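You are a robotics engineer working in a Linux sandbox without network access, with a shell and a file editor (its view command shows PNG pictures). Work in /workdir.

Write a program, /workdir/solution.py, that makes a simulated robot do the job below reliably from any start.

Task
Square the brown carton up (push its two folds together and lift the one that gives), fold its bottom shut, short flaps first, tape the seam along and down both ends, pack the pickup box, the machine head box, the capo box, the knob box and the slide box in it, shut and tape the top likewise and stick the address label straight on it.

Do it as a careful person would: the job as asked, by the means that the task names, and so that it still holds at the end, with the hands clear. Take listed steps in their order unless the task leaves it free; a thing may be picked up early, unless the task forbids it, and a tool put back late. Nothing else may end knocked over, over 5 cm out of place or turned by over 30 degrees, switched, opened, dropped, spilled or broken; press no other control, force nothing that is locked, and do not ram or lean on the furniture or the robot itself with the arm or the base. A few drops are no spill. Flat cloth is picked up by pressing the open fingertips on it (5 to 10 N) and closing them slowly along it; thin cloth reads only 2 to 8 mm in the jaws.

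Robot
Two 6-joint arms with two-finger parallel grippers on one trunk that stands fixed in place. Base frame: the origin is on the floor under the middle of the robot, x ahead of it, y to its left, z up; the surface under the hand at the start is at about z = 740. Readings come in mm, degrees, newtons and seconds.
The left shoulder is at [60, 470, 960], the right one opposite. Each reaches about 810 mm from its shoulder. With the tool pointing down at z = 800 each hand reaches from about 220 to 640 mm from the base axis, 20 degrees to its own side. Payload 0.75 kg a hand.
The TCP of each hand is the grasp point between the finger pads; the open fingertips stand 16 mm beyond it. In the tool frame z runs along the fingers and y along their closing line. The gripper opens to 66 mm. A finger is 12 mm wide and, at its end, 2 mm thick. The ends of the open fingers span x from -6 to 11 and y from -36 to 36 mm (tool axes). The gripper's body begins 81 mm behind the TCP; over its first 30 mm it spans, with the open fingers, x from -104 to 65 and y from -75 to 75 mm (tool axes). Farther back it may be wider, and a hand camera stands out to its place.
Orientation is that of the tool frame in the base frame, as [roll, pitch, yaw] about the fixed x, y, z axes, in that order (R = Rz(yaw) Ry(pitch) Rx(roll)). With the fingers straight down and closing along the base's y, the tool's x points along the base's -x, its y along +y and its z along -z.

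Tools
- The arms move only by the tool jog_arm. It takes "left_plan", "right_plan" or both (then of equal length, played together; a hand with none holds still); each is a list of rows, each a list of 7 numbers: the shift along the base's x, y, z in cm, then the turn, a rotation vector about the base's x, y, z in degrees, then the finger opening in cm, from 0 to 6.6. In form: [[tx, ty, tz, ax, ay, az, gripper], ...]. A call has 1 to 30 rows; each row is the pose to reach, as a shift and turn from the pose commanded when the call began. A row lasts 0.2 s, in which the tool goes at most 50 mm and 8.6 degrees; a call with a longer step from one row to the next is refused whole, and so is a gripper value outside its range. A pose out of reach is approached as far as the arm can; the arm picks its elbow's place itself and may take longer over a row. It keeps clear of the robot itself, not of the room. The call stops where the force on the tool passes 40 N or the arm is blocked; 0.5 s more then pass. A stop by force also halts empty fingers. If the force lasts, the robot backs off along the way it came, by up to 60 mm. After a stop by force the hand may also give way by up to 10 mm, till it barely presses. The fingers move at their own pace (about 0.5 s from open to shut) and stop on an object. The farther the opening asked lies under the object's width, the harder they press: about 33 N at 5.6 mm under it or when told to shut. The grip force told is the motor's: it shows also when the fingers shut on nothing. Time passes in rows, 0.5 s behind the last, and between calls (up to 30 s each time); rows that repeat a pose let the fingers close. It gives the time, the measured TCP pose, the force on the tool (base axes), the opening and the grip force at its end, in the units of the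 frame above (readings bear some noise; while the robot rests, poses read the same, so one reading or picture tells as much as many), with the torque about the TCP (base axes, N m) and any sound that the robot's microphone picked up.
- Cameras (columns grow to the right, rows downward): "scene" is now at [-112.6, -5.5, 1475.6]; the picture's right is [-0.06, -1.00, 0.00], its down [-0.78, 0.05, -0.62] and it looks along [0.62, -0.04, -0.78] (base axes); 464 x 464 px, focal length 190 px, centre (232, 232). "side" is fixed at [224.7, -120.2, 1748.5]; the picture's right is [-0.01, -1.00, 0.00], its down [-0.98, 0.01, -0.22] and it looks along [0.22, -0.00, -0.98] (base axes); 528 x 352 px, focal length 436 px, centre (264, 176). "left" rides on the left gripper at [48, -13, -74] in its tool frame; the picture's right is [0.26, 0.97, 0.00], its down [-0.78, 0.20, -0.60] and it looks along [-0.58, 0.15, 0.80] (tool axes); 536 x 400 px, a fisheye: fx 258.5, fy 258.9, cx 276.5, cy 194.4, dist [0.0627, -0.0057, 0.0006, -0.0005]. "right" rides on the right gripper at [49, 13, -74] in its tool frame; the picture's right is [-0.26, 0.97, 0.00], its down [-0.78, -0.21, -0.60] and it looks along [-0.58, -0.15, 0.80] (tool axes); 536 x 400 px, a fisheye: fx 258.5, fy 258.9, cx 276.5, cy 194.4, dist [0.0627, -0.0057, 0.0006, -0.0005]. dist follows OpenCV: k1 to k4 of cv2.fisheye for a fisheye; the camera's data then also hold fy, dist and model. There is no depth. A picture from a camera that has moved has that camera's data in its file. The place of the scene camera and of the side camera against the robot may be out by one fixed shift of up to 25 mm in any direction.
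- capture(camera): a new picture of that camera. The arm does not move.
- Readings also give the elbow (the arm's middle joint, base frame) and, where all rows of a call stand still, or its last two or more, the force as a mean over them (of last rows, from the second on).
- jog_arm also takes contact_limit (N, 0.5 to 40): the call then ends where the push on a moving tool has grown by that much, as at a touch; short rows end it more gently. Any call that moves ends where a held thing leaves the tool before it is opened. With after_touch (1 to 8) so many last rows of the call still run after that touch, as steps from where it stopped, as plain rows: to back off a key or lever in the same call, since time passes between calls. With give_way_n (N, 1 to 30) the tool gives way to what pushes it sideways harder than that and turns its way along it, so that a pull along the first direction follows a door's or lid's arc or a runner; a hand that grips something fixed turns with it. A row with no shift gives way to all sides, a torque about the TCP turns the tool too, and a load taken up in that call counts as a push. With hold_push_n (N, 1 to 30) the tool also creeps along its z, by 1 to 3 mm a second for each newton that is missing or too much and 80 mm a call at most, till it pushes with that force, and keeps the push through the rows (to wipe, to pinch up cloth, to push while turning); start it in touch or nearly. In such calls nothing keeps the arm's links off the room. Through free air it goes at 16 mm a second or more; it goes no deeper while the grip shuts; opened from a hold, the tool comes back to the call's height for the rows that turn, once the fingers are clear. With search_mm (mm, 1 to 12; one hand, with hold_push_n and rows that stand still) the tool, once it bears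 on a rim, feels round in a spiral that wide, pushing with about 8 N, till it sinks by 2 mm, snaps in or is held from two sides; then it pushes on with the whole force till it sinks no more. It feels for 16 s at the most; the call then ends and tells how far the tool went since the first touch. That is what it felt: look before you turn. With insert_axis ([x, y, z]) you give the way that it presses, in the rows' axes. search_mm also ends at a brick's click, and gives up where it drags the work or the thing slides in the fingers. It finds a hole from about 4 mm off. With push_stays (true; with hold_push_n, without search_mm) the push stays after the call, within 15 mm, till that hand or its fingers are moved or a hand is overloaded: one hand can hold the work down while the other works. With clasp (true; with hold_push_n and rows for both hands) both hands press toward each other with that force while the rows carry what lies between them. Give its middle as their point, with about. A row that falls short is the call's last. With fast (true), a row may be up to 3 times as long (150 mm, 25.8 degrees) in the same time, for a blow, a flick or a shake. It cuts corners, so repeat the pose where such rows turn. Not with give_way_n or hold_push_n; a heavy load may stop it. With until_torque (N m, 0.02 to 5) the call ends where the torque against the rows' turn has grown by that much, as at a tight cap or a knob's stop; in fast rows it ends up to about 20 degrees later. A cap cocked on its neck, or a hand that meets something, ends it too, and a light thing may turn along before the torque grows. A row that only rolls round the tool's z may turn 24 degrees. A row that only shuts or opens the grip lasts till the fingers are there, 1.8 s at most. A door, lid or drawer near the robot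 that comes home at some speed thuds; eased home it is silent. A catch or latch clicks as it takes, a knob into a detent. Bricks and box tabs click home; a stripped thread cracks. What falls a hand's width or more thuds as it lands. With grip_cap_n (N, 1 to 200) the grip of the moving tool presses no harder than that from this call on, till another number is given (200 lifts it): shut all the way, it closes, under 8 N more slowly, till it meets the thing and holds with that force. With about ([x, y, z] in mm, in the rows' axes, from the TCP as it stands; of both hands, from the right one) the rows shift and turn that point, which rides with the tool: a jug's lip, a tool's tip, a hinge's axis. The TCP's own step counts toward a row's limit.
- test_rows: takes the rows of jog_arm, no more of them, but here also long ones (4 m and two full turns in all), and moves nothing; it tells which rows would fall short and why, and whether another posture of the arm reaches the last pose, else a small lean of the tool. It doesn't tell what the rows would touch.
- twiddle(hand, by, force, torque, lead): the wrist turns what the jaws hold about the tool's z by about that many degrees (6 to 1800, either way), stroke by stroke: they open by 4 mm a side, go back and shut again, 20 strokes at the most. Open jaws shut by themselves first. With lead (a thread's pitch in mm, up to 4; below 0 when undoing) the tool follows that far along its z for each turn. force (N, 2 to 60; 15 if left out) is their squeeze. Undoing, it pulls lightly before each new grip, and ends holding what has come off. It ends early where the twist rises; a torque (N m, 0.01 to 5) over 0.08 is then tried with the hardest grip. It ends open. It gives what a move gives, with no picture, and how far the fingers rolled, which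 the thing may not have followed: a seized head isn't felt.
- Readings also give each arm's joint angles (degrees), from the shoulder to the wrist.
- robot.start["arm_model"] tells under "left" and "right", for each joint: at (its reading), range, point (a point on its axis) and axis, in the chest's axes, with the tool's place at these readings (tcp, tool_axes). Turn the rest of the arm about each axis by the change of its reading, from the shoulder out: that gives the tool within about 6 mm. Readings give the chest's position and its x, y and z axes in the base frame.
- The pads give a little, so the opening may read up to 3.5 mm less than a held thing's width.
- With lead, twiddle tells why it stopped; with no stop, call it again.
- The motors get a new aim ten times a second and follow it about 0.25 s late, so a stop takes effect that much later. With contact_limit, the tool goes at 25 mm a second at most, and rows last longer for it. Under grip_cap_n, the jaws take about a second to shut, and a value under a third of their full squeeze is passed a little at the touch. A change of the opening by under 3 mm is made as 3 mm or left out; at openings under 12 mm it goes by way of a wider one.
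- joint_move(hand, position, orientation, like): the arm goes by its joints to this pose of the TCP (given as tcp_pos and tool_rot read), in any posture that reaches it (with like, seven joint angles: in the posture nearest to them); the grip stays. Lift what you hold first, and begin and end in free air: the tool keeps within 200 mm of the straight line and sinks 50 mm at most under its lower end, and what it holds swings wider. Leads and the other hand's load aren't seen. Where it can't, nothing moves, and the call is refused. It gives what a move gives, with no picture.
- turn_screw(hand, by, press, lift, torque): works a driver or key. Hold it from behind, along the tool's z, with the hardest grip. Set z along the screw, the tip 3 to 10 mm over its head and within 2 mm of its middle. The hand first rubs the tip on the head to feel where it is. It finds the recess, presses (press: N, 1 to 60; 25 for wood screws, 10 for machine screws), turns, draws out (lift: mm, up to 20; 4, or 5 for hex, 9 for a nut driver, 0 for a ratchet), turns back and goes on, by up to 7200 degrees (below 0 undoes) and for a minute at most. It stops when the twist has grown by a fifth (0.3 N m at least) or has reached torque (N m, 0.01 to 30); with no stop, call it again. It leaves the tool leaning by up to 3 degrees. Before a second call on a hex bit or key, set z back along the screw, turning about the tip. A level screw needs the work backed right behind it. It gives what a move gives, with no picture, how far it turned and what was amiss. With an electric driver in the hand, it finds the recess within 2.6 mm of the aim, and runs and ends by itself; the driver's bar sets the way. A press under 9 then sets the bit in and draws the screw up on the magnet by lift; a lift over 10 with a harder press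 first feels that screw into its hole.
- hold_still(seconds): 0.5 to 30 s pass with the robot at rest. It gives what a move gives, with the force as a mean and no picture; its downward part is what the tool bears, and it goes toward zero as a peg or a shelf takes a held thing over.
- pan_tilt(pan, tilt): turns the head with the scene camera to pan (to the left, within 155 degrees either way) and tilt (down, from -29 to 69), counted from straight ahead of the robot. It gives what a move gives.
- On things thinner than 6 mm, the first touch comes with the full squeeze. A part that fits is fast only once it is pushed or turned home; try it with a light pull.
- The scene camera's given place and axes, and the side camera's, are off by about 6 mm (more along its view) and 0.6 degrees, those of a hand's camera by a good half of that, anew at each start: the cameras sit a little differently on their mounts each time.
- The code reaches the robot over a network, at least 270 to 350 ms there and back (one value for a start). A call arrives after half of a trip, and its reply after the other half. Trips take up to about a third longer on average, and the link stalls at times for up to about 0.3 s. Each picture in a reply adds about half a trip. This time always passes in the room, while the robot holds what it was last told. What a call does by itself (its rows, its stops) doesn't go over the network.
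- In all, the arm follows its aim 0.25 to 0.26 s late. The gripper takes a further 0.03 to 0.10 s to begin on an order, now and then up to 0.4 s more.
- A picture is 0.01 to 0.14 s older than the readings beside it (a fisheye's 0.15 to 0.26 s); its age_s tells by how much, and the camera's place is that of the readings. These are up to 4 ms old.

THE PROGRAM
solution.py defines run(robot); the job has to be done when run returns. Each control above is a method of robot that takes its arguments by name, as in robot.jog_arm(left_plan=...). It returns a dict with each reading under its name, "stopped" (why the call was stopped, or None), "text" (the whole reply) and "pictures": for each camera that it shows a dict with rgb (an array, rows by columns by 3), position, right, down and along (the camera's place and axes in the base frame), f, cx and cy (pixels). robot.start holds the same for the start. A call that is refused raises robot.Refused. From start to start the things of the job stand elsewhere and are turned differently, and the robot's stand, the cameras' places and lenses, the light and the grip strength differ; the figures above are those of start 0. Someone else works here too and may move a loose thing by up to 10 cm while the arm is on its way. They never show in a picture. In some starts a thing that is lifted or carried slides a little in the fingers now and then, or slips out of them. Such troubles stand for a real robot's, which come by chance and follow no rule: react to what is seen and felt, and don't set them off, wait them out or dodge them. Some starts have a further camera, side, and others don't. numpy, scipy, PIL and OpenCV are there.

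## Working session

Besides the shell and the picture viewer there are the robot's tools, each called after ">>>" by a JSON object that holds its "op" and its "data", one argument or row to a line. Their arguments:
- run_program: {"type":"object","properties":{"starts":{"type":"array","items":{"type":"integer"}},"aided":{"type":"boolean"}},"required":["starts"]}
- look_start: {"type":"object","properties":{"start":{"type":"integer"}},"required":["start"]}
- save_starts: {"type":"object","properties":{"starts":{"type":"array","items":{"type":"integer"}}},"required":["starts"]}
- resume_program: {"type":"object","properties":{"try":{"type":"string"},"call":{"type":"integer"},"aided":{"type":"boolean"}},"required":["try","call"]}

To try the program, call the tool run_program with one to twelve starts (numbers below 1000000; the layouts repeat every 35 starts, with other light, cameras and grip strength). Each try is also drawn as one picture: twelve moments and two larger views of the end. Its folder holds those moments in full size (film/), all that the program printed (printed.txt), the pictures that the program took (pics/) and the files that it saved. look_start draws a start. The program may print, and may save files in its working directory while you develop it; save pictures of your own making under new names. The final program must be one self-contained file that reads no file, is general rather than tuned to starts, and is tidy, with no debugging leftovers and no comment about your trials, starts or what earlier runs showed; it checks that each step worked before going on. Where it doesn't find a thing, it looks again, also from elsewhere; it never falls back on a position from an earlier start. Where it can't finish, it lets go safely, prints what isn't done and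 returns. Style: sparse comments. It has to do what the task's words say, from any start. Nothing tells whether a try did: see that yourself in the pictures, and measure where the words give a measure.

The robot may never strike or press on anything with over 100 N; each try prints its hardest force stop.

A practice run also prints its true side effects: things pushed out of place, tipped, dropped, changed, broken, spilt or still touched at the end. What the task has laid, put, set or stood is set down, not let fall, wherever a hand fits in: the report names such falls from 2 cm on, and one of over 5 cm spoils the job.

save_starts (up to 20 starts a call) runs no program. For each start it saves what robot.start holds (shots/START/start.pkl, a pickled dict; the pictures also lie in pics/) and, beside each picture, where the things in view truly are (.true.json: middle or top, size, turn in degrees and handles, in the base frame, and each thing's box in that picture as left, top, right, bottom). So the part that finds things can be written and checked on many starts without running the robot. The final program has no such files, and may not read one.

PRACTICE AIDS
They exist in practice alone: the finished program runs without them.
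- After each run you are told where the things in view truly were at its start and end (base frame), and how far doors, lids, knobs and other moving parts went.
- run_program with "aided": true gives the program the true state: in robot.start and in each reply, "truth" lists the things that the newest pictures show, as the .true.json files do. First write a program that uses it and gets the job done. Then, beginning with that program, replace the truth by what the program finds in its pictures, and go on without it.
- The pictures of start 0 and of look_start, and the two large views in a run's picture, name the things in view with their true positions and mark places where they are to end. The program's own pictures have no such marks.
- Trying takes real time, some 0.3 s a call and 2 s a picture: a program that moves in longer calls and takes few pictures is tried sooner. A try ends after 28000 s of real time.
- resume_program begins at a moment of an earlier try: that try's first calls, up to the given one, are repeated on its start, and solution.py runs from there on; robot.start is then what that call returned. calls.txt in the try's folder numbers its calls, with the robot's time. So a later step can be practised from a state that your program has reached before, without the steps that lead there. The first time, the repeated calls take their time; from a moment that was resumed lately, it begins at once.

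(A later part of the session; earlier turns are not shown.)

```bash
cd /workdir; cat dev/job.py
```

```text
# ---------------------------------------------------------------- the job

GUN_BALLS = np.array([(*ROLL, 62), (*ROLLER, 30), (90, -30, 0, 35), (-130, -18, 0, 20)], float)
ON_SIDE = Pose((0, HIGH / 2 - 64, WIDE + 2))
ALONG_FINGERS = np.array([(0, 0, 16), (0, 0, -60)], float)
STACKS = (("machine head box", "capo box", "knob box"), ("pickup box", "slide box"))


class Job:
    def __init__(self, robot):
        self.rig = Rig(robot)
        self.left, self.right = self.rig.arms
        self.room, self.eyes = self.rig.room, Eyes(self.rig)
        self.hold = self.first_hold = self.gun_home = self.sticker = self.work = self.lying = self.flat = None
        self.packed, self.claims, self.barred, self.awkward = {}, {}, [], False

    @property
    def carton(self):
        return self.eyes.carton

    def steps(self):
        return [("find the things", self.eyes.survey), ("make room", self.make_room), ("square the carton up", self.square),
                ("stand it bottom up", self.upend), ("fold the bottom shut", self.fold_shut), ("tape the bottom", self.tape),
                ("turn it on its side", self.turn_on_side), ("stand it upright", self.upend), ("spread the flaps", self.spread),
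                ("pack the boxes", self.pack), ("fold the top shut", self.fold_shut), ("tape the top", self.tape),
                ("stick the label on", self.label)]

    def do(self, step):
        self.retry(lambda _: step() or True, 3, "a move keeps failing")

    def let_go(self):
        """Set down what the hands hold, and take them away."""
        failures = (Trouble, self.rig.robot.Refused)
        with suppress(*failures):
            self.retry(self.return_gun, 2, "the tape gun isn't put back")
        for arm in self.rig.arms:
            with suppress(*failures):
                if arm.load:
                    self.rig.move({arm: arm.aim - EZ * (arm.aim.p[2] - TABLE - 15)}, step=5, contact_limit=10)
            arm.bear()
            self.rig.fingers(arm, max(30, min(66, arm.width + 20)))
        with suppress(*failures):
            self.draw_back()
            self.eyes.stand_back()

    # -- small means

    def retry(self, action, times, failure):
        """Repeat an action till it tells that its aim is reached."""
        for attempt in range(times):
            try:
                if action(attempt):
                    return
            except Mishap as mishap:
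                print("trying again:", mishap)
                log('MISHAP', mishap)
                self.awkward = isinstance(mishap, Awkward)
                self.draw_back()
        raise Trouble(failure)

    def draw_back(self):
        for arm in self.rig.arms:
            back, up = -arm.aim.R[:, 2] * 35, EZ * 65
            for shifts in ((back, back + up), (back + up,), (up,), (back,)):
                way = [arm.aim + shift for shift in shifts]
                if arm.aim.p[2] < 1020 and arm.follow(dense([arm.aim, *way])):
                    with suppress(Mishap):
                        self.rig.move({arm: way}, step=12)
                    break

    def together(self, ways, **options):
        """Both hands through their legs at once, whatever the legs' lengths."""
        count = max(map(len, ways.values()))
        self.rig.move({arm: [way[min(k, len(way) - 1)] for k in range(count)] for arm, way in ways.items()}, **options)

    def feel(self, poses, push):
        """Go down from some poses till each hand bears with some force on what lies there. Gives the further shifts."""
        idle, shifts = {arm: arm.force[2] for arm in poses}, {arm: np.zeros(3) for arm in poses}
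        for _ in range(4 if DRY else 8):
            lacking = {arm: push - (arm.force[2] - idle[arm]) for arm in poses if arm.force[2] - idle[arm] < push - 2}
            if not lacking:
                break
            for arm in lacking:
                shifts[arm] = shifts[arm] - EZ * np.clip(lacking[arm] / 2.5, 2, 4)
            self.rig.move({arm: poses[arm] + shifts[arm] for arm in lacking})
        return shifts

    def bear_on(self, arm, deepest, push):
        """Go on toward a pose in steps, till the hand bears down with some force."""
        for pose in dense([arm.aim, deepest], 4)[1:]:
            if arm.force[2] < push:
                self.rig.move({arm: pose})

    def heard(self):
        return re.findall(r"rip|snap", " ".join(self.rig.sounds))

    # -- the small boxes

    def outline(self, pose, size, ends=0.0, sides=0.0):
        """Points all over a box's top, with margins."""
        return pose @ np.array([(x * (size[0] / 2 + ends), y * (size[1] / 2 + sides), size[2] / 2 - 8)
                                for x in np.linspace(-1, 1, 5) for y in np.linspace(-1, 1, 4)])

    def spots(self, name, centre, claimed=False):
        """Free places for a box on the table, the nearest to a point first."""
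        size, free = self.eyes.sizes[name], self.eyes.free & ~np.asarray(claimed)
        blocks = [block for other, block in self.room.items() if other not in ("table", "stand", name)]
        fingers = [(box, V(36, self.eyes.sizes[other][1] + 44, 80)) for other, box in self.eyes.boxes.items() if other != name]
        gaps, clear = gauge(blocks), gauge(blocks + fingers)
        grid = GRID[::3, ::3][ndimage.binary_erosion(free, iterations=5)[::3, ::3]] + EZ * (TABLE + size[2] / 2)
        grid = grid[(clear(dots(grid)) > size[1] / 2) & (grid[:, 0] < 620)]
        for point in sorted(grid, key=lambda p: np.linalg.norm(p[:2] - centre)):
            for spot in (place(*point, yaw) for yaw in range(0, 360, 30)):
                outline = self.outline(spot, size, 6, 6)
                if (charted(free, outline[None]).all() and clear(dots(outline)).min() > 3
                        and gaps(dots(self.outline(spot, size, -20, 20))).min() > 3):
                    yield spot

    def reachable(self, arm, tool, name, limit=28, ignore=(), height=85):
        return bool(arm.postures(tool)) and self.rig.rate(arm, [tool + EZ * height, tool], ("table", name, *ignore))[0] < limit

    def pickable(self, name, arm, box=None, limit=28, packing=False):
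        """The holds by which an arm can take a box, those with room for the fingers first."""
        box, size = box or self.eyes.boxes[name], self.eyes.sizes[name]
        gaps = self.room.gauge(("table", name))
        rooms = [(gaps(finger_balls(box @ hold, min(66, size[1] + 24))).min(), hold) for hold in box_holds(size, packing)]
        for room, hold in sorted(rooms, key=lambda pair: (pair[0] < 3, pair[0] < 7)):
            tool = box @ hold
            barred = any(np.linalg.norm(tool @ ALONG_FINGERS - points, axis=1).max() < 7 for points in self.barred)
            if room > -4 and not barred and self.reachable(arm, tool, name, limit):
                yield hold

    def pick(self, name, arm, hold):
        """Grip a box. False where it lies otherwise than was thought."""
        size, box, rig = self.eyes.sizes[name], self.eyes.boxes[name], self.rig
        rig.begin(arm, [[[box @ hold + EZ * 85, box @ hold]]], min(66, size[1] + 24), ("table", name))
        for height, slack in ((32, 25), (0, 7)):
            rig.settle(arm)
            seen = self.eyes.look_at_box(name, arm)
            if seen is None or max(seen.gap(box)) > slack or np.any(self.eyes.sizes[name] != size):
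                self.draw_back()
                return False
            box = seen
            # A hold stays barred if something stops the hand on its way there.
            self.barred.append(box @ hold @ ALONG_FINGERS)
            rig.move({arm: box @ hold + EZ * height}, step=16 if height else 8)
            self.barred.pop()
        if DRY: globals()["HELD"] = size[1]
        if not size[1] - 7 < rig.fingers(arm, 0) < size[1] + 6:
            rig.fingers(arm, 66)
            raise Mishap(f"the {name} isn't gripped")
        note(self, 'gripped ' + name, arm)
        del self.room[name]
        middle = hold.inv() @ (V(-1, 0, 1)[:, None] * EX * (size[0] - size[1]) / 2)
        arm.bear(0.1, np.column_stack([middle, [size[1] * 0.65] * 3]))
        return True

    def set_down(self, name, arm, hold, goal, ignore=()):
        rig, tool = self.rig, goal() @ hold
        above = 968 - tool.p[2] if ignore else 70
        rig.begin(arm, [[[tool + EZ * above, tool + EZ * 20]]], None, ("table", *BOXES, *ignore))
        rig.settle(arm)
        hold = self.eyes.box_in_hand(name, arm, hold)
        tool = goal(arm) @ hold
        rig.move({arm: [tool + EZ * above, tool + EZ * 22]}, step=12)
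        rig.settle(arm)
        note(self, 'over', arm)
        rig.move({arm: tool - EZ * 2}, step=5)
        note(self, 'down', arm)
        if arm.now.p[2] > tool.p[2] + 14:
            raise Mishap(f"the {name} doesn't go down")
        self.eyes.put_box(name, arm.now @ hold.inv())
        arm.bear()
        rig.fingers(arm, min(66, self.eyes.sizes[name][1] + 16))
        with suppress(Mishap):
            rig.move({arm: tool + EZ * above}, step=15)

    def carry(self, name, arm, hold, goal, ignore=()):
        """Take a box and set it down where goal() tells, or else back where it was. Tells whether it got there."""
        if not self.pick(name, arm, hold):
            return False
        size, origin = self.eyes.sizes[name], self.eyes.boxes[name]
        for attempt in range(5):
            try:
                self.rig.move({arm: arm.aim + EZ * max(0, (845 if attempt == 0 else 968) - arm.aim.p[2])}, step=16)
                self.set_down(name, arm, hold, *((goal, ignore) if attempt < 3 else (lambda *_: origin,)))
                return attempt < 3
            except Mishap as mishap:
                print("trying again:", mishap)
                log('CARRY', mishap, arm.width)
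                if self.rig.fingers(arm, 0) < size[1] - 9:
                    arm.bear()
                    self.eyes.put_box(name, arm.now @ hold.inv())
                    raise Mishap(f"the {name} has slipped out") from None
        raise Trouble(f"the {name} can't be set down")

    def relocate(self, name, centre, claimed=False, suits=None):
        """Move a box to a free place on the table with whichever arm can."""
        suits = suits or (lambda spot: any(self.pickable(name, self.left, spot, 16)))
        for arm in self.rig.arms:
            holds = list(islice(self.pickable(name, arm), 6))
            for spot in islice(self.spots(name, centre, claimed), 400) if holds else ():
                hold = next((hold for hold in holds if self.reachable(arm, spot @ hold, name, 22)), None)
                if hold and suits(spot):
                    log('relocate', name, arm.name, self.eyes.boxes[name].p, spot.p, spot.yaw)
                    self.eyes.stand_back(self.rig.other(arm))
                    self.carry(name, arm, hold, lambda *_: spot)
                    return True
        return False

    def rake(self, name):
        """Draw a box nearer that neither hand can take, clear of the other boxes if that can be done."""
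        box, size, rig, ignore = self.eyes.boxes[name], self.eyes.sizes[name], self.rig, ("table", name)
        for shoved, swerve, hook, arm in product(((), BOXES), (0, 30, -30, 55, -55), (True, False), rig.arms):
            out = Rz(swerve) @ unit((box.p - arm.shoulder) * V(1, 1, 0))
            ahead = self.outline(box - out * 55, size)
            if self.room.gauge((*ignore, *shoved))(dots(ahead)).min() < 0 or not charted(self.eyes.top, ahead[None] - EX * 25).all():
                continue
            plan = rig.choose(arm, rake_plans(arm, box, size, hook, out), ignore)[1]
            if plan:
                log('rake', name, arm.name, swerve, hook, len(shoved))
                self.eyes.stand_back(rig.other(arm))
                rig.begin(arm, [plan], 66, ignore)
                seen = self.eyes.look_at_box(name, arm)
                if seen and seen.gap(box)[0] < 12:
                    near, down, pull, leave = rig.begin(arm, rake_plans(arm, seen, size, hook, out), 0, ignore)
                    rig.move({arm: near[1]})
                    rig.settle(arm)
                    rig.move({arm: down[0] + EZ * (0 if hook else 12)}, step=6)
                    deeper = np.zeros(3) if hook else self.feel({arm: arm.aim}, 9)[arm] + EZ * 12
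                    note(self, 'raking', arm)
                    rig.move({arm: [pull[0] + deeper] + leave}, step=6)
                    self.eyes.put_box(name, seen - out * 48)
                return True
        return False

    def clear(self, views=None):
        """Bring the boxes off the parts of the table that are claimed, and within the left hand's reach."""
        claimed = np.any(list(self.claims.values()), axis=0)
        covered = lambda name: charted(claimed, self.outline(self.eyes.boxes[name], self.eyes.sizes[name])[None]).sum()

        def step(attempt):
            self.eyes.look_at_boxes(None if attempt else views)
            far = [name for name in self.eyes.boxes if "flat" in self.claims and not any(self.pickable(name, self.left))]
            names = sorted((name for name in self.eyes.boxes if covered(name) or name in far), key=covered)
            log('in the way', names, [(n, self.eyes.boxes[n].p, round(self.eyes.boxes[n].yaw)) for n in far])
            return not (any(self.relocate(name, V(380, 260), claimed) for name in names)
                        or any(self.relocate(name, V(300, 20)) for name in far)
                        or any(self.rake(name) for name in far))
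        self.retry(step, 24, "the boxes are in the carton's way")

    # -- making room

    def site(self, name, spots, sweep, tasks):
        """Claim the best of some places for a stage of the work. The places come as (cost, pose);
        sweep(pose) gives the points that the carton passes, tasks(pose) what the arms are to do."""
        ignore = ("table", "carton", *BOXES)
        gaps, best = self.room.gauge(ignore + ("stand",)), (np.inf, None, None)
        for cost, spot in sorted(spots, key=lambda pair: pair[0]):
            if cost >= best[0]:
                break
            shapes = [dots(sweep(spot))]
            gap = gaps(shapes[0]).min()
            cost += max(0, 30 - gap) + 5 * max(0, 14 - gap)
            for arm, plans in tasks(spot):
                if cost < best[0]:
                    more, _, path = self.rig.choose(arm, plans, ignore)
                    cost += more
                    shapes += [np.vstack([arm.balls(q) for q in path])] if path else []
            best = min(best, (cost, spot, shapes), key=lambda b: b[0])
        if best[1] is None:
            raise Trouble("there is no room to work on the carton")
        log('site', name, round(best[0]), best[1].p, round(best[1].yaw), round(gaps(best[2][0]).min()))
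        ring = np.array([Rz(a) @ EX for a in range(0, 360, 30)])
        low = [balls[balls[:, 2] - balls[:, 3] < TABLE + 52] for balls in best[2]]
        self.claims[name] = np.any([patch((balls[:, None, :3] + ring * (balls[:, None, 3:] + 20)).reshape(-1, 3))
                                    for balls in low if len(balls)], axis=0)
< truncated lines 280-534 >
...(3):
                rig.move({arm: legs[arm][k] for arm in legs}, step=8)
                note(self, f'spread{k}', *rig.arms)
            self.eyes.expect(flaps=(0, 0, -18, -18))
        self.retry(step, 5, "the flaps don't stay open")

    def fold_shut(self):
        """The carton slides away from a flap that is being folded, so the other hand always bears on it."""
        rig, left, right = self.rig, self.left, self.right

        def step(attempt):
            near, far = self.find_carton().flaps[2:]
            if min(near, far) > 40:
                return True
            wedged = near <= 40 and far < 20
            if wedged:
                self.fold_short((95, 90, 99)[attempt % 3])
            first, second = (left, right) if wedged or near > 40 else (right, left)
            leave = self.fold_long(first)
            if wedged:
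                rig.move({right: right.aim + EZ * max(0, self.carton.frame.p[2] + 112 - right.aim.p[2])}, step=12)
            if self.eyes.look_at_carton().flaps[2 if first is left else 3] < 65:
                raise Mishap("a long flap isn't down")
            rig.move({second: self.fold_long(second)}, step=12)
            rig.move({first: leave}, step=8)
            self.eyes.expect(flaps=(90, 90, 50, 50))
        self.retry(step, 8, "the flaps don't stay folded")

    def fold_short(self, depth):
        rig, left, right, carton = self.rig, self.left, self.right, self.carton
        first = rig.begin(left, short_flap_plans(carton.frame, depth), 66, ("carton",))
        second = rig.begin(right, wedge_plans(carton.frame), 66, ("carton",))
        rig.settle(left, right)
        way = [first[1][1] + EZ * 50] * 2 + first[1][2:] if carton.flaps[0] > 25 else first[0][1:] + first[1]
        self.together({left: way, right: second[0][1:] + second[1]}, step=8)
        note(self, 'short flaps', left, right)
        rig.move({right: second[2]}, step=5)
        note(self, 'wedge', left, right)
        rig.move({left: first[2]}, step=12)
        self.eyes.expect(flaps=(90, 90, *carton.flaps[2:]))
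        rig.begin(left, near_flap_plans(carton.frame, carton.flaps[2]), 66, ("carton",))
        if self.eyes.look_at_carton().flaps[:2].min() < 72:
            raise Mishap("a short flap has sprung up")

    def fold_long(self, arm):
        """Fold a long flap and bear on it. Gives the way off it."""
        k, plans, grip = (2, near_flap_plans, 66) if arm is self.left else (3, far_flap_plans, 0)
        near, fold, leave = self.rig.begin(arm, plans(self.carton.frame, self.carton.flaps[k]), grip, ("carton",))
        self.rig.move({arm: near[1:] + fold}, step=8 if k == 2 else 6)
        note(self, 'near flap' if k == 2 else 'far flap', *self.rig.arms)
        self.eyes.expect(flaps=np.where(np.arange(4) == 5 - k, self.carton.flaps, 90))
        return leave

    # -- taping

    def fetch_gun(self):
        rig, arm, gun = self.rig, self.right, self.eyes.look_at_gun()
        plans = inside(gun.inv(), [rig.begin(arm, gun_plans(gun), 55, ("gun", "table"))])
        for slack in (25, 7):
            rig.settle(arm)
            if max(self.eyes.look_at_gun().gap(gun)) > slack:
                raise Mishap("the tape gun has moved")
            gun = self.eyes.gun
            near, grip, lift = inside(gun, plans)[0]
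            rig.move({arm: near[1] if slack > 10 else grip}, step=10)
        if not 15 < rig.fingers(arm, 0) < 45 and not DRY:
            rig.fingers(arm, 55)
            raise Mishap("the tape gun isn't gripped")
        note(self, 'gun gripped', arm)
        del self.room["gun"], self.room["gun handle"]
        gun = gun.turned(EZ * (heading(grip[0].R[:, 2]) - gun.yaw), arm.now.p)
        self.first_hold, self.gun_home = gun.inv() @ arm.now, self.gun_home or gun
        self.carry_gun(self.first_hold)
        rig.move({arm: lift}, step=10, swing=4)
        note(self, 'hoisted', arm)

    def carry_gun(self, hold):
        """Take note of how the gun lies in the hand. False where it has turned far from how it was gripped."""
        self.hold = hold
        self.right.bear(0.5, np.column_stack([hold.inv() @ GUN_BALLS[:, :3], GUN_BALLS[:, 3]]))
        return hold.gap(self.first_hold)[1] < 16

    def has_gun(self):
        if self.hold and self.right.width < 10 and not DRY:
            self.eyes.put_gun(place(*(self.right.now @ self.hold.inv()).p[:2], self.gun_home.p[2], self.gun_home.yaw))
            self.right.bear()
            self.hold = None
            self.eyes.stand_back()
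        return self.hold is not None

    def return_gun(self, _=0):
        rig, arm = self.rig, self.right
        if self.gun_home is None:
            return True
        if not self.has_gun():
            self.fetch_gun()

        def plans():
            # A gun that hangs askew turns back in the fingers as the table takes it.
            last = self.hold if self.carry_gun(self.hold) else self.first_hold
            return [[[pose @ self.hold.toward(last, k / 5) for k, pose in enumerate(way[::-1])]] for way in hoists(self.gun_home)]
        rig.begin(arm, plans(), None, ("table",))
        self.hold = self.eyes.gun_in_hand(arm, self.hold)
        down, = rig.begin(arm, plans(), None, ("table",))
        rig.settle(arm)
        rig.move({arm: down[1:]}, step=10, swing=4)
        rig.move({arm: down[-1] - EZ * 7}, step=4)
        note(self, 'gun down', arm)
        arm.bear()
        self.eyes.put_gun(self.gun_home)
        self.hold = self.gun_home = None
        rig.fingers(arm, 55)
        with suppress(Mishap):
            rig.move({arm: arm.aim + EZ * 63})
        return True

    def tape(self):
        def step(attempt):
            if attempt:
                self.fold_shut()
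            try:
                self.retry(self.start_tape, 4, "the tape doesn't take")
                self.run_tape()
            except Trouble as trouble:
                print("trying again:", trouble)
                log('MISHAP', trouble)
                self.draw_back()
            self.retry(self.return_gun, 4, "the tape gun isn't put back")
            self.eyes.stand_back()
            along, down_ends = self.eyes.seam_taped()
            if along and not down_ends and attempt >= 2:
                print("not made sure: the tape down the ends")
            return along and (down_ends or attempt >= 2)
        self.retry(step, 5, "the seam isn't taped")

    def tape_way(self):
        plans = tape_plans(self.carton.frame, self.hold)
        return next((plan for plan in plans if self.rig.rate(self.right, sum(plan, []), ("carton",), lenient=True)[0] < 60), plans[-1])

    def start_tape(self, attempt):
        """With the flaps held down, press the tape's end on the carton's wall and draw it up to the rim."""
        rig, left, right, eyes = self.rig, self.left, self.right, self.eyes
        if not self.has_gun():
            self.fetch_gun()
        for _ in range(3):
            rig.begin(right, [self.tape_way()], None, ("carton",))
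            views, hold = eyes.see(), self.hold
            if not self.carry_gun(eyes.gun_in_hand(right, hold, views)) and attempt != 2:
                self.return_gun()
                raise Mishap("the tape gun has turned in the fingers")
            if max(hold.gap(self.hold)) < 4:
                break
        eyes.look_at_carton(views)
        near, press, _ = rig.begin(left, span_plans(self.carton.frame), 66, ("carton",))
        rig.settle(left)
        rig.move({left: near[1:] + press}, step=8)
        note(self, 'span', left)
        eyes.expect(flaps=(90, 90, 90, 90))
        if eyes.look_at_carton().flaps[2:].min() < 75:
            raise Mishap("the long flaps aren't pressed down")
        near, start = self.tape_way()[:2]
        rig.move({right: near[:2]}, step=15)
        rig.settle(right)
        rig.sounds.clear()
        for harder in (0, 8):
            rig.move({right: near[2:] + [pose - self.carton.frame.R[:, 0] * harder for pose in start]}, step=4)
            note(self, 'tape', right, roller=True)
            if "rip" in self.heard() or DRY:
                return True
        rig.move({right: near[1]}, step=8)
        raise Mishap("no tape comes off the roll")

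    def run_tape(self):
        """Once the tape sticks, the gun has to go on to where it cuts it."""
        rig, left, right = self.rig, self.left, self.right

        def roll(poses, step):
            for pose in poses:
                with suppress(Mishap):
                    rig.move({right: pose}, step=step, swing=step / 2)
                note(self, 'tape', right, roller=True)
        first, *rest = self.tape_way()[2:]
        roll(first, 5)
        try:
            rig.move({left: left.aim + EZ * 70}, step=8)
            ahead = np.vstack([right.balls(q) for q in (right.follow(dense(sum(rest, [right.aim]))) or [right.q])[::3]])
            rig.begin(left, steady_plans(self.carton.frame), 22, ("carton",), ahead)
            self.eyes.look_at_carton()
            _, touch, (firm,), _ = rig.begin(left, steady_plans(self.carton.frame), 22, ("carton",), ahead)
            rig.move({left: touch}, step=6)
            self.bear_on(left, firm, 12)
            note(self, 'steady', left)
        except Mishap as mishap:
            print("going on with the carton not held:", mishap)
            self.eyes.stand_back(left)
        second, wall, off = self.tape_way()[3:]
        roll(second, 5)
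        for harder in (0, 7, 14):
            down = [pose + self.carton.frame.R[:, 0] * harder for pose in wall]
            roll(down[1::-1] if harder else down[:1], 5)
            rig.sounds.clear()
            roll(down[1:], 5)
            if "rip" in self.heard() or DRY:
                break
        roll(off, 6)
        rig.move({left: left.aim + EZ * 78}, step=10)
        self.eyes.stand_back(left)

    # -- packing

    def pack(self):
        self.claims.clear()
        for name in BOXES:
            self.retry(lambda _: self.pack_box(name), 8, f"the {name} isn't packed")

    def pack_box(self, name):
        eyes, arm = self.eyes, self.right
        eyes.look_at_boxes()
        size, side = eyes.sizes[name], int(name in STACKS[1])
        floor = sum(eyes.sizes[other][2] for other in STACKS[side] if other in self.packed)

        def goal(watcher=None):
            if watcher:
                eyes.look_at_carton()
            return self.carton.frame @ place((2 * side - 1) * (40 + min(16, size[0] / 2 - 18)), 0,
                                             6 - HIGH + floor + size[2] / 2, end + 180 * (1 - side))

        for hold in self.pickable(name, arm, packing=True):
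            end = 0 if hold.p[0] < 0 else 180
            if self.reachable(arm, goal() @ hold, name, ignore=("carton",), height=180):
                self.eyes.stand_back(self.left)
                if self.carry(name, arm, hold, goal, ("carton",)):
                    self.packed[name] = eyes.boxes.pop(name)
                    del self.room[name]
                    return True
                return False
        # The left hand brings it, or else a box that is in the way, to where the right hand can take it.
        centre = V(295, 5)
        others = sorted(set(eyes.boxes) - {name}, key=lambda other: np.linalg.norm(eyes.boxes[other].p[:2] - centre))
        hand_over = lambda limit: self.relocate(
            name, centre, suits=lambda spot: spot.p[1] < 90 and any(self.pickable(name, arm, spot, limit, True)))
        if not (hand_over(12) or any(self.relocate(other, V(380, 300)) for other in others
                                     if np.linalg.norm(eyes.boxes[other].p[:2] - centre) < 140)
                or hand_over(24) or self.rake(name)):
            raise Trouble(f"the {name} is out of reach")

    # -- the label

    def label(self):
        self.retry(self.peel, 5, "the label isn't taken")
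        self.retry(self.lay, 3, "the label isn't laid on")
        self.retry(self.smooth, 3, "the label isn't pressed down")

    def plan_label(self, label):
        """Which hand is to take the label and how, and where the carton must stand for that."""
        rig, ways = self.rig, []
        for cost, work in sorted(around(self.work, (0, 35), (0, -45, -75), (0, -15)), key=lambda pair: pair[0]):
            self.room["carton"] = Carton(work + EZ * UPRIGHT, True, 90, [90] * 4, True).block()
            for arm in rig.arms:
                spot = label_spot(work + EZ * UPRIGHT, arm)
                base = cost - 3 * arm.side + rig.choose(rig.other(arm), dab_plans(spot, (52, -50)), ("carton",))[0]
                ways += [(base + hold.gap(label_holds()[0])[0] + rig.choose(arm, [peel_plan(label, hold)], ("feeder",))[0]
                          + rig.choose(arm, [lay_plan(spot, hold)], ("carton",))[0], work, arm, hold) for hold in label_holds()]
            if min(way[0] for way in ways) < cost + 40:
                break
        self.eyes.expect()
        return min(ways, key=lambda way: way[0])[1:]

    def peel(self, attempt):
        rig, eyes = self.rig, self.eyes
        self.work, *self.sticker = self.plan_label(eyes.look_at_label())
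        arm, hold = self.sticker
        self.find_carton()
        label = eyes.look_at_label()
        rig.begin(arm, [peel_plan(label, hold)], 30, ("feeder",))
        rig.settle(arm)
        near, pinch, peel = rig.begin(arm, [peel_plan(eyes.look_at_label(), hold)], 30, ("feeder",))
        rig.move({arm: near[1]}, step=10)
        rig.settle(arm)
        rig.move({arm: pinch[0] + eyes.label.R[:, 0] * 2 * attempt}, step=8)
        rig.fingers(arm, 0)
        rig.move({arm: peel}, step=6)
        return not eyes.label_on_feeder()

    def lay(self, _):
        rig, (arm, hold) = self.rig, self.sticker
        other = rig.other(arm)
        rig.begin(arm, [lay_plan(label_spot(self.carton.frame, arm), hold)], None, ("carton",))
        self.eyes.look_at_carton()
        near, lay, leave = lay_plan(label_spot(self.carton.frame, arm), hold)
        rig.move({arm: near[1]})
        rig.settle(arm)
        rig.move({arm: lay}, step=6)
        note(self, 'laid', arm)
        near, dabs, _ = rig.begin(other, dab_plans(label_spot(self.carton.frame, arm), (46, 30, 14, 0)), 0, ("carton",))
        rig.move({other: near[1]})
        rig.settle(other)
        rig.move({other: dabs}, step=7)
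        rig.fingers(arm, 14)
        rig.move({arm: leave}, step=5)
        rig.move({other: other.aim + EZ * 25})
        return True

    def smooth(self, attempt):
        rig, arm = self.rig, self.sticker[0]
        other = rig.other(arm)
        self.eyes.stand_back(*[arm, other][:attempt + 1])
        self.eyes.look_at_carton()
        near, dabs, leave = rig.begin(other, dab_plans(label_spot(self.carton.frame, arm), (-7, -17, -28, -39, -50, 7, 22, 38, 52)), 0, ("carton",))
        rig.move({other: near[1:] + dabs + leave}, step=7)
        self.eyes.stand_back()
        return self.eyes.label_on_carton(label_spot(self.carton.frame, arm))
```

```bash
cd /workdir; sed -n 278,540p dev/job.py
```

```text
        self.claims[name] = np.any([patch((balls[:, None, :3] + ring * (balls[:, None, 3:] + 20)).reshape(-1, 3))
                                    for balls in low if len(balls)], axis=0)
        return best[1]

    def lay_out(self):
        """Choose where the carton is to stand, to lie on its side and to be opened."""
        left, right, now = self.left, self.right, self.carton.frame

        def standing(spot):
            low, high = spot + EZ * UPRIGHT, spot + EZ * BOTTOM_UP
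            yield from ((left, short_flap_plans(rim)) for rim in (low, high))
            yield from ((left, near_flap_plans(low, -18)), (left, span_plans(low)), (left, steady_plans(low)))
            yield from ((right, far_flap_plans(low, -18)), (right, wedge_plans(low)))
            yield from ((arm, spread_plans(arm, low, 0)) for arm in (left, right))
        self.work = self.site("standing", around(WORK, (0, -12), (0, -15, -30), (0, -5)),
                              lambda spot: Carton(spot + EZ * UPRIGHT, True, 90, (0, 0, -30, -30), True).sweep([spot, spot]), standing)

        shut = Carton(self.work + EZ * BOTTOM_UP, True, 90, [90] * 4)
        upright, turning = self.work + EZ * UPRIGHT, lambda spot: (shut.frame - EZ * 64, spot @ ON_SIDE, 90)
        self.lying = self.site(
            "lying", around(place(452, -170, TABLE, -66), (0, -15, -30), (0, -15, -30, -45, -60), (0, 7, 14)),
            lambda spot: np.vstack([shut.sweep(clasp_way(*turning(spot))),
                                    Carton(spot, floored=True).sweep(swing_way(Carton(spot, floored=True), upright))]),
            lambda spot: [(arm, clasp_plans(arm, *turning(spot))) for arm in (left, right)]
            + [(right, swing_plans(Carton(spot, floored=True), upright))])

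        corners = cuboid((408, 264, 0))[0] + EX * WIDE
        moved = lambda spot: np.linalg.norm(spot @ corners - now @ corners, axis=1).mean()
        spots = [place(x, y, TABLE, yaw) for x in range(350, 451, 20) for y in range(-310, 21, 15)
                 for yaw in {np.clip(now.yaw, -100, -76), -104, -96, -88, -76}]
        self.flat = self.site(
            "flat", [(0, now)] + [(4 + moved(spot) / 12, spot) for spot in spots],
            lambda spot: np.vstack([self.carton.sweep([now, spot], spot is not now),
                                    Carton(spot).sweep(swing_way(Carton(spot), shut.frame))]),
            lambda spot: [(left, stop_plans(spot)), (right, prise_plans(spot, 44)), (left, crease_plans(spot)),
                          (right, swing_plans(Carton(spot, skew=86), shut.frame))]
            + [(left, drag_plans(left, now.toward(spot, 0.5), spot, (-70, -108)))] * int(now.gap(spot)[1] > 5))

    def make_room(self):
        self.eyes.look_at_carton()
        self.lay_out()
        self.clear()

        def step(attempt):
            now = self.find_carton().frame
            gap, twist = now.gap(self.flat)
            if gap < 12 + 3 * attempt and twist < 5 + attempt:
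                return True
            self.drag(now, self.flat, twist > 4 + attempt)
        self.retry(step, 7, "the flat carton doesn't slide")

    def drag(self, start, goal, turning):
        rig, ignore = self.rig, ("table", "carton")
        goal = start.toward(goal, min(1, 35 / max(start.gap(goal)[1], 1)))
        plans = {self.left: drag_plans(self.left, start, goal, (-70, -108)), self.right: drag_plans(self.right, start, goal, (190, 150))}
        if not turning or any(rig.choose(arm, plans[arm], ignore)[1] is None for arm in plans):
            middle = V(WIDE, 0, 0)
            goal = start + (goal @ middle - start @ middle)
            plans = {self.right: drag_plans(self.right, start, goal, [WIDE])}
        legs = {arm: rig.begin(arm, plans[arm], 40, ignore) for arm in plans}
        rig.move({arm: legs[arm][0] for arm in legs}, step=15)
        deeper = self.feel({arm: legs[arm][0][-1] for arm in legs}, 11)
        note(self, 'drag1', *legs)
        rig.move({arm: [pose + deeper[arm] for pose in legs[arm][1]] for arm in legs}, step=8)
        note(self, 'drag2', *legs)
        rig.move({arm: legs[arm][2] for arm in legs}, step=12)
        self.eyes.expect(frame=goal)

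    # -- squaring up

    def square(self):
        def step(attempt):
            skew = self.find_carton().skew
            if skew > 82 - max(0, attempt - 1):
                return True
            stop = self.set_stop()
            if skew < 22:
                self.prise(stop, attempt)
            self.crease(stop)
        self.retry(step, 9, "the carton doesn't square up")

    def approach(self, arm, plans, grip):
        """Go to the start of some plans, look at the carton from there and correct the start."""
        self.rig.begin(arm, plans(self.carton), grip, ("table", "carton"))
        self.rig.settle(arm)
        return self.rig.begin(arm, plans(self.eyes.look_at_carton()), grip, ("table", "carton"))

    def skim(self, arm, near, down, ahead, height):
        """Fingers that are pressed along the table jam, so they feel for it and then go at a height over it."""
        self.rig.move({arm: near}, step=12)
        self.rig.settle(arm)
        self.rig.move({arm: down}, step=4)
        clear = EZ * (np.clip(arm.now.p[2] - down.p[2], 0, 11) + height)
        note(self, 'felt', arm)
        self.rig.move({arm: [down + clear, ahead + clear]}, step=4)

    def set_stop(self):
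        near, (down, ahead), (upright,), leave = self.approach(self.left, lambda tube: stop_plans(tube.frame), 0)
        ahead = ahead if self.carton.skew < 22 else upright
        self.skim(self.left, near[1], down, ahead, 3)
        self.rig.move({self.left: ahead}, step=4)
        note(self, 'stop', self.left)
        return upright, leave

    def prise(self, stop, attempt):
        rig, left, right = self.rig, self.left, self.right
        near, touch, lift, swing, leave = self.approach(right, lambda tube: prise_plans(tube.frame, 44 + 4 * min(attempt, 3)), 66)
        self.skim(right, near[1], *touch, (-2.5, -4.5, -1)[attempt % 3])
        note(self, 'touch', left, right)
        rig.move({right: lift}, step=4)
        note(self, 'lifted', left, right)
        if (right.now.p - right.aim.p) @ self.carton.frame.R[:, 0] > 30:
            rig.move({right: lift[::-1] + [near[1]]}, step=10)
            raise Mishap("the fold doesn't lift")
        self.together({left: [stop[0]], right: swing}, step=8)
        note(self, 'swung', left, right)
        self.eyes.expect(skew=30)
        rig.move({right: leave + [leave[-1] + EZ * 40]}, step=10)

    def crease(self, stop):
        rig, left, right = self.rig, self.left, self.right
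        near, cradle, (firm,), leave = self.approach(right, lambda tube: cradle_plans(tube.frame, tube.skew), 45)
        if self.carton.skew < 20:
            raise Mishap("the carton has fallen flat")
        rig.move({right: near[1]}, step=12)
        rig.settle(right)
        rig.move({right: cradle}, step=6)
        note(self, 'arc', left, right)
        self.bear_on(right, firm, 19)
        note(self, 'cradled', left, right)
        rig.move({left: stop[1]}, step=10)
        self.eyes.expect(skew=90)
        near, fold, back = self.approach(left, lambda tube: crease_plans(tube.frame), 0)
        if abs(self.carton.skew - 90) < 12:
            self.bear_on(right, firm + self.carton.frame.R[:, 0] * np.clip(2.5 * (self.carton.skew - 91), -10, 10), 27)
            note(self, 'firm', right)
            rig.move({left: near + fold}, step=8)
            note(self, 'creased', left, right)
            rig.move({left: back}, step=12)
            self.eyes.expect(skew=85, flaps=(48, 0, 0, 0))
        rig.move({right: leave}, step=5)

    # -- turning it

    def swings(self, carton, goal):
        """Plans to carry the carton by a flap that keep it clear of what stands near, if there are any."""
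        gaps = self.room.gauge(("table", "stand", "carton"))

        def cost(swerve):
            gap = gaps(dots(carton.sweep(swing_way(carton, goal, swerve), 2))).min()
            return np.linalg.norm(swerve) / 6 + 2 * max(0, 20 - gap)
        swerves = sorted(map(np.array, product((0, -30), (0, -35, -70, 35), (0, 20))), key=cost)
        for limit, swerve in product((40, np.inf), swerves):
            plans = swing_plans(carton, goal, swerve)
            if self.rig.choose(self.right, plans, ("carton",), lenient=True)[0] < limit:
                log('swerve', swerve, round(cost(swerve)))
                return plans
        return None

    def swing(self, carton, goal):
        """Carry the carton by a flap till it is as a goal has it. False where the arm can't."""
        rig, arm, plans = self.rig, self.right, self.swings(carton, goal.rim)
        if not plans:
            return False
        back, (pinch,), carry, (down,), leave = rig.begin(arm, plans, 34, ("carton",))
        rig.settle(arm)
        rig.move({arm: pinch}, step=10)
        if not 0.5 < rig.fingers(arm, 0) < 7 and not DRY:
            rig.fingers(arm, 34)
            rig.move({arm: back})
            raise Mishap("the flap isn't gripped")
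        arm.bear(0.1)
        try:
            rig.move({arm: carry}, step=10, swing=4)
            note(self, 'upended', arm)
            rig.move({arm: down - EZ * 2}, step=4)
        finally:
            arm.bear()
            rig.fingers(arm, 34)
            self.eyes.expect(**vars(goal))
        rig.move({arm: leave}, step=12)
        return True

    def upend(self):
        def step(_):
            carton = self.find_carton()
            if carton.standing:
                self.claims.pop("lying" if carton.floored else "flat", None)
                return True
            rim = self.work + EZ * (UPRIGHT if carton.floored else BOTTOM_UP)
            if not self.swing(carton, carton.but(frame=rim, standing=True)):
                raise Awkward("the right arm can't stand the carton up from there")
        self.retry(step, 6, "the carton isn't stood on end")

    def clasp(self, start, end, quarter=0):
        rig = self.rig
        legs = {arm: rig.begin(arm, clasp_plans(arm, start, end, quarter), 0, ("carton",)) for arm in rig.arms}
        rig.move({arm: legs[arm][0][1] for arm in legs})
        rig.settle(*rig.arms)
        rig.move({arm: legs[arm][1] for arm in legs}, step=3)
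        note(self, 'clasp0', *rig.arms)
        # Fingertips that press too hard lodge in the card, so the squeeze is set by how far the arms give.
        inward = {arm: start.R[:, 0] * arm.side for arm in legs}
        more = (13 - sum((arm.aim.p - arm.now.p) @ inward[arm] for arm in legs)) / 2
        squeeze = {arm: Pose(arm.aim.R.T @ inward[arm] * more) for arm in legs}
        for k, size in ((1, 3), (2, 10), (3, 4)):
            rig.move({arm: [pose @ squeeze[arm] for pose in legs[arm][k]] for arm in legs}, step=size, swing=4)
            note(self, f'clasp{k}', *rig.arms)
        rig.move({arm: arm.now for arm in legs}, step=4)
        note(self, 'eased', *rig.arms)
        rig.move({arm: [pose + (arm.aim.p - legs[arm][3][0].p) for pose in legs[arm][4]] for arm in legs}, step=8)
        note(self, 'let go', *rig.arms)

    def find_carton(self):
        """Look at the carton, and set it back if it has got away from where the hands can work on it."""
        for _ in range(3):
            self.eyes.stand_back()
            views = self.eyes.see()
            carton = self.eyes.look_at_carton(views)
            if self.claims:
                self.clear(views)
            goal = self.work + EZ * (carton.frame.p[2] - TABLE) if carton.standing else self.lying if carton.floored else self.flat
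            slack = (8, 3) if self.awkward else (30, 9) if carton.standing else (np.inf, np.inf)
            self.awkward = False
            if np.all(np.less(carton.frame.gap(goal), slack)):
                break
            limp = not carton.floored and carton.flaps[:2].min() < 70
            if carton.skew < 65 and not carton.standing:
                self.drag(carton.frame, goal, carton.frame.gap(goal)[1] > 4)
            elif not (limp and self.swing(carton, carton.but(frame=goal))):
                middle = EZ * (-45 if carton.standing else WIDE)
                self.clasp(carton.frame + middle, goal + middle)
                self.eyes.expect(frame=goal)
        return carton

    def turn_on_side(self):
        def step(_):
            carton = self.find_carton()
            if not carton.standing:
                return True
            self.clasp(carton.frame - EZ * 64, self.lying @ ON_SIDE, 90)
            self.eyes.expect(frame=self.lying, standing=False, flaps=(0, 0, 0, 0), floored=True)
        self.retry(step, 6, "the carton isn't turned over")

    # -- flaps

    def spread(self):
        rig = self.rig

        def step(_):
            carton = self.find_carton()
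            if carton.flaps[2:].max() < -8:
                return True
            legs = {arm: rig.begin(arm, spread_plans(arm, carton.frame, max(angle, -4)), 0, ("carton",))
                    for arm, angle in zip(rig.arms, carton.flaps[:1:-1])}
            rig.settle(*rig.arms)
            for k in range(3):
                rig.move({arm: legs[arm][k] for arm in legs}, step=8)
                note(self, f'spread{k}', *rig.arms)
            self.eyes.expect(flaps=(0, 0, -18, -18))
        self.retry(step, 5, "the flaps don't stay open")

    def fold_shut(self):
```

```bash
cd /workdir; ls runs/097_start30; cat runs/097_start30/log.txt | /tmp/f | head -90
```

```text
calls.txt
ck_1.pkl
ck_2.pkl
film
film.png
log.txt
looks.pkl
pics
printed.txt
solution.py
===== 0 find the things t 0.0 call 0
stock 0.97 [(435, 17), (270, 19), (365, 44), (343, 1), (439, 2), (180, 0), (360, 11)]
CHECKPOINT 1 50
===== 1 make room t 125.0 call 50
 see carton #54 261/1 [ 371.4 -220.3] -88 L skew 2(None) flaps [ 0. -0. 0. -0.]([None, -0.0, 0.0, 0.0]) err[-0.5 3.1] 0.2
site standing 21 [ 378. -182.] -52 62
site lying 37 [ 452. -170.] -66 30
site flat 66 [ 370. -235.] -96 43
relocate pickup box left [301.6 83.8 759. ] [375. 265. 759.] 119.99999999999999
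begin pick left 7.0 [0] 1 [ 59.9 35.2 76.9 -3.1 79.6 159.4]
TEXT 72 left_mean force: [1.33, -0.65, 7.24]
TEXT 72 right_mean force: [0.38, -0.13, 0.08]
gripped pickup box #72 l e[-0.8 -0.4 -1.1] F[2.1 2.4 9.1] w51 | bw=178 lw=2 
begin set_down left 27.4 [0] 1 [ 35.4 23.3 101.2 -3.4 67.4 161.2]
over #84 l e[8.1 1.5 3.8] F[25.2 7. 14.3] w52 | 
TEXT 85 stops so far: 1, the hardest at 40 N
TEXT 85 stopped in row 5 (left hand): the force on the tool passed its limit at 40 N (the readings are from after the stop); the commanded pose is now the measured one
STOP stopped in row 5 (left hand): the force on the tool passed its limit at 40 N (the readings are from after the stop); the commanded pose is now the measured one []
CARRY stopped in row 5 (left hand): the force on the tool passed its limit at 40 N (the readings are from after the stop); the commanded pose is now the measured one 51.8
begin set_down left 27.3 [0] 1 [ 35.4 23.3 101.2 -3.4 67.4 161.2]
RESYNC left True [ 9.5 -22.5 19.7]
over #99 l e[1.8 0.1 1.1] F[6.5 0.7 6.2] w52 | 
down #100 l e[ 2.3 -0.5 15.9] F[ -1.8 -10.8 35.2] w52 | 
relocate capo box left [298.1 -29.3 753. ] [420. 190. 753.] 150.0
begin pick left 2.4 [0] 1 [63.8 47. 56.2 2.7 75.7 16.2]
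gripped capo box #119 l e[-0.8 -0.6 -3.2] F[ 1.5 -0.2 7.8] w41 | C[372, -224, 742] yaw-88 lw=2 
begin set_down left 2.5 [0] 1 [37.2 29.3 91.9 2.7 57.7 10. ]
over #128 l e[-0.8 0.9 -0.8] F[0.9 0.2 1.6] w41 | C[372, -224, 742] yaw-88 lw=2 
down #129 l e[-0.8 1.2 2.8] F[-1.4 -0.9 8.7] w41 | C[372, -224, 742] yaw-88 lw=2 
RESYNC right True [ 2.1 -2.2 -10.5]
relocate slide box right [ 544.9 -177.3 756. ] [300. 25. 756.] 0.0
begin pick right 2.2 [0] 1 [ 31. 50.9 48. -0.6 81.3 -65.9]
gripped slide box #164 r e[ 1.2 -1.2 -3.7] F[-0.6 2.8 7.8] w31 | C[372, -224, 742] yaw-88 lw=2 
begin set_down right 2.1 [0] 1 [64. 47.1 58.3 -0.6 74.9 61.7]
over #171 r e[-0.1 1.5 0.3] F[-0.7 1.3 0.7] w31 | C[372, -224, 742] yaw-88 lw=2 
down #172 r e[ 0.5 1.1 -0.5] F[ 0.9 -0.4 0.9] w31 | C[372, -224, 742] yaw-88 lw=2 
relocate slide box left [301.9 25.9 756. ] [285. 280. 756.] 59.99999999999999
begin pick left 2.1 [0] 1 [60.7 36.1 75.1 2.7 67.6 62.4]
gripped slide box #201 l e[-1.1 -0.9 -2.2] F[0.1 0.2 4.1] w31 | C[372, -224, 742] yaw-88 lw=2 
begin set_down left 0.9 [0] 1 [ 39.4 4.3 130.8 2.7 43.7 102.2]
over #208 l e[ 0.4 0.7 -0.3] F[-2.6 -2.9 0.6] w31 | 
down #209 l e[0.2 0.3 1.5] F[-0.8 0.2 9. ] w31 | 
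 see carton #237 269/1 [ 371.2 -220.2] -88 L skew 2(None) flaps [ 0. -0. 0. -0.]([None, -0.0, 0.0, 0.0]) err[-0.7 3.2] 0.2
begin drag left 10.5 [54] 144 [61.5 47.5 64.2 2.5 34.1 2.5]
begin drag right 1.3 [2] 144 [ 7.5 5.8 129.7 6.3 38.2 -39.9]
drag1 #260 l e[ 6. 2.1 13.3] F[-7.3 -4. 10.2] w40 r e[-0.7 0.3 2.9] F[ 2.1 -2.9 20.9] w40 | C[373, -224, 742] yaw-88 lw=2 
drag2 #261 l e[ 5.3 0.1 13.3] F[-8.4 -5.2 10.1] w40 r e[-0.6 5.5 3.4] F[-1.4 5.7 2.4] w40 | C[374, -244, 742] yaw-96 lw=2 
 see carton #268 246/5 [ 372.9 -238.3] -95 L skew 2(None) flaps [ 0. -0. 0. -0.]([None, 0.0, None, 0.0]) err[0.2 3.3] 0.5
CHECKPOINT 2 280
===== 2 square the carton up t 580.9 call 280
 see carton #284 245/6 [ 372.9 -238.4] -95 L skew 2(2.0) flaps [ 0. 0. 0. -0.]([None, 0.0, 0.1, 0.0]) err[0.1 3.2] 0.6
begin approach left 23.3 [24] 30 [ 58.5 43.6 78.6 28.3 18.1 -121.5]
 see carton #301 233/8 [ 372.8 -238.6] -95 L skew 2(2.0) flaps [ 0. 0. 0. -0.]([0.0, None, 0.1, 0.0]) err[0.1 3. ] 0.5
begin approach left 22.3 [24] 30 [ 58.5 43.6 78.5 28.3 18.2 -121.6]
felt #304 l e[ 2.1 -0.2 4.6] F[-6.9 -6.4 7.4] w0 | C[374, -242, 742] yaw-96 lw=2 
stop #306 l e[2.3 1.9 6.6] F[-5.1 -2.5 6.8] w0 | C[375, -249, 742] yaw-96 lw=2 
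begin approach right 11.6 [1] 3 [ -40. 24.1 119.8 -142.4 -70.1 28.8]
 see carton #313 184/6 [ 374.3 -246.8] -96 L skew 2(2.0) flaps [ 0. 0. 0. -0.]([0.0, 0.0, 0.1, None]) err[-0.4 2.8] 0.1
begin approach right 13.9 [1] 3 [ -41.1 24.5 119. -143. -70.7 28.7]
felt #316 r e[1.5 0.3 5.5] F[ 0.1 -7.3 22.3] w66 | C[375, -250, 742] yaw-96 lw=2 
touch #317 l e[2.8 4.1 6. ] F[-6.5 -2.7 8.7] w0 r e[9.5 4. 3.3] F[12.4 3.4 2.9] w66 | C[376, -250, 742] yaw-96 lw=2 
lifted #319 l e[-5.6 14.7 4.1] F[-7.8 1.9 7. ] w0 r e[4.8 2.7 2.8] F[8.6 3.8 0.1] w66 | C[385, -243, 742] yaw-98 lw=41.6 
swung #320 l e[-4.7 9.3 3.5] F[ 1. 4.7 -1.7] w0 r e[1. 2.2 4. ] F[3. 5.2 4. ] w66 | C[381, -242, 743] yaw-97 lw=84.7 
begin approach right 1.5 [0] 6 [ -41.9 17.6 117.2 -139. -86.1 122.8]
 see carton #328 205/6 [ 376.4 -240.3] -96 L skew 25(24.7) flaps [ 0. 0. 0. -0.]([0.0, 0.0, 0.3, None]) err[-0.4 3.3] 0.3
begin approach right 0.0 [0] 6 [ -41.6 20. 116.9 -138.9 -84.5 121.4]
arc #332 l e[-3.9 7.6 7.2] F[-4.9 0.8 -2. ] w0 r e[5.4 4.4 7.4] F[ 7.8 -2.1 3.8] w46 | C[382, -243, 743] yaw-96 tilt1.3 lw=89.2 
cradled #333 l e[-4.7 8.1 7.2] F[-6.5 0.2 -3.5] w0 r e[2.9 5.8 9.7] F[ 7.7 -4.6 19.3] w46 | C[382, -243, 743] yaw-96 tilt1 lw=89.5 
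TEXT 334 stopped in row 5 (right hand): the held thing left the tool; the commanded pose is now the measured one
STOP stopped in row 5 (right hand): the held thing left the tool; the commanded pose is now the measured one []
begin approach left 2.7 [4] 9 [ 72.6 25.1 111.5 55.6 -29.9 -35. ]
 see carton #346 177/40 [ 386.6 -164.2] -95 L skew 60(57.4) flaps [-13. -1. 3. -3.]([0.0, 0.0, 0.3, 0.0]) err[-1.1 -0.6] 0.8
begin approach left 0.5 [3] 9 [ 71.2 17.9 125. 56. -36.7 -30. ]
 see carton #357 239/0 [ 387.1 -158.] -95 L skew 35(None) flaps [ 1. -0. 0. -0.]([0.0, 0.0, None, 0.0]) err[-0.7 3.6] 0.5
begin approach left inf None 30 None
WHY feeder-29 feeder-33 feeder-37 feeder-38 feeder-39 feeder-48 feeder-49 follow2/13 feeder-58 feeder-62 feeder-63
MISHAP the left arm can't work at [394. 0. 829.]
 see carton #373 239/2 [ 387.2 -157.9] -95 L skew 35(35.2) flaps [ 1. -0. 0. -0.]([0.0, 0.0, None, 0.0]) err[-0.6 3.7] 0.5
begin drag right 2.5 [0] 72 [ 35.9 15.3 115.3 -1.5 41.7 2.5]
drag1 #391 r e[-0.4 -0.3 3.2] F[ 4.1 -3.3 13.4] w40 | C[391, -142, 742] yaw-96.3 lw=2 
drag2 #392 r e[-4. 2.7 3.5] F[-4.3 3.3 1.2] w40 | C[375, -222, 742] yaw-96.3 lw=2 
 see carton #398 249/6 [ 374.5 -218.2] -96 L skew 2(None) flaps [ 1. -0. 0. -0.]([None, 0.0, None, 0.0]) err[-0.3 3.4] 0.1
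begin approach left 49.3 [24] 30 [ 56.9 41. 83.7 35.5 16.7 -130.3]
 see carton #417 237/2 [ 374.3 -218.5] -96 L skew 2(2.0) flaps [ 1. -0. 0. -0.]([0.0, None, 0.3, 0.0]) err[-0.4 3.1] 0.2
begin approach left 47.6 [24] 30 [ 56.9 41. 83.7 35.3 16.7 -130.1]
felt #422 l e[ 1.8 -0.6 4.2] F[-5.4 -5.8 8.1] w0 | C[375, -222, 742] yaw-96.3.3 lw=2 
stop #424 l e[0.3 1.2 4.4] F[-9.6 -6.6 10.2] w0 | C[374, -227, 742] yaw-95.3.3 lw=3 
begin approach right 2.9 [0] 3 [ -38.9 24.8 121.8 -138.7 -71. 26.8]
 see carton #431 190/9 [ 372.6 -224.7] -95 L skew 3(3.0) flaps [ 1. -0. 0. -0.]([0.0, 0.0, 0.3, None]) err[-0.2 3.1] 0.3
begin approach right 0.1 [1] 3 [ -37.7 23.6 120.8 -141.3 -69.2 29.2]
```

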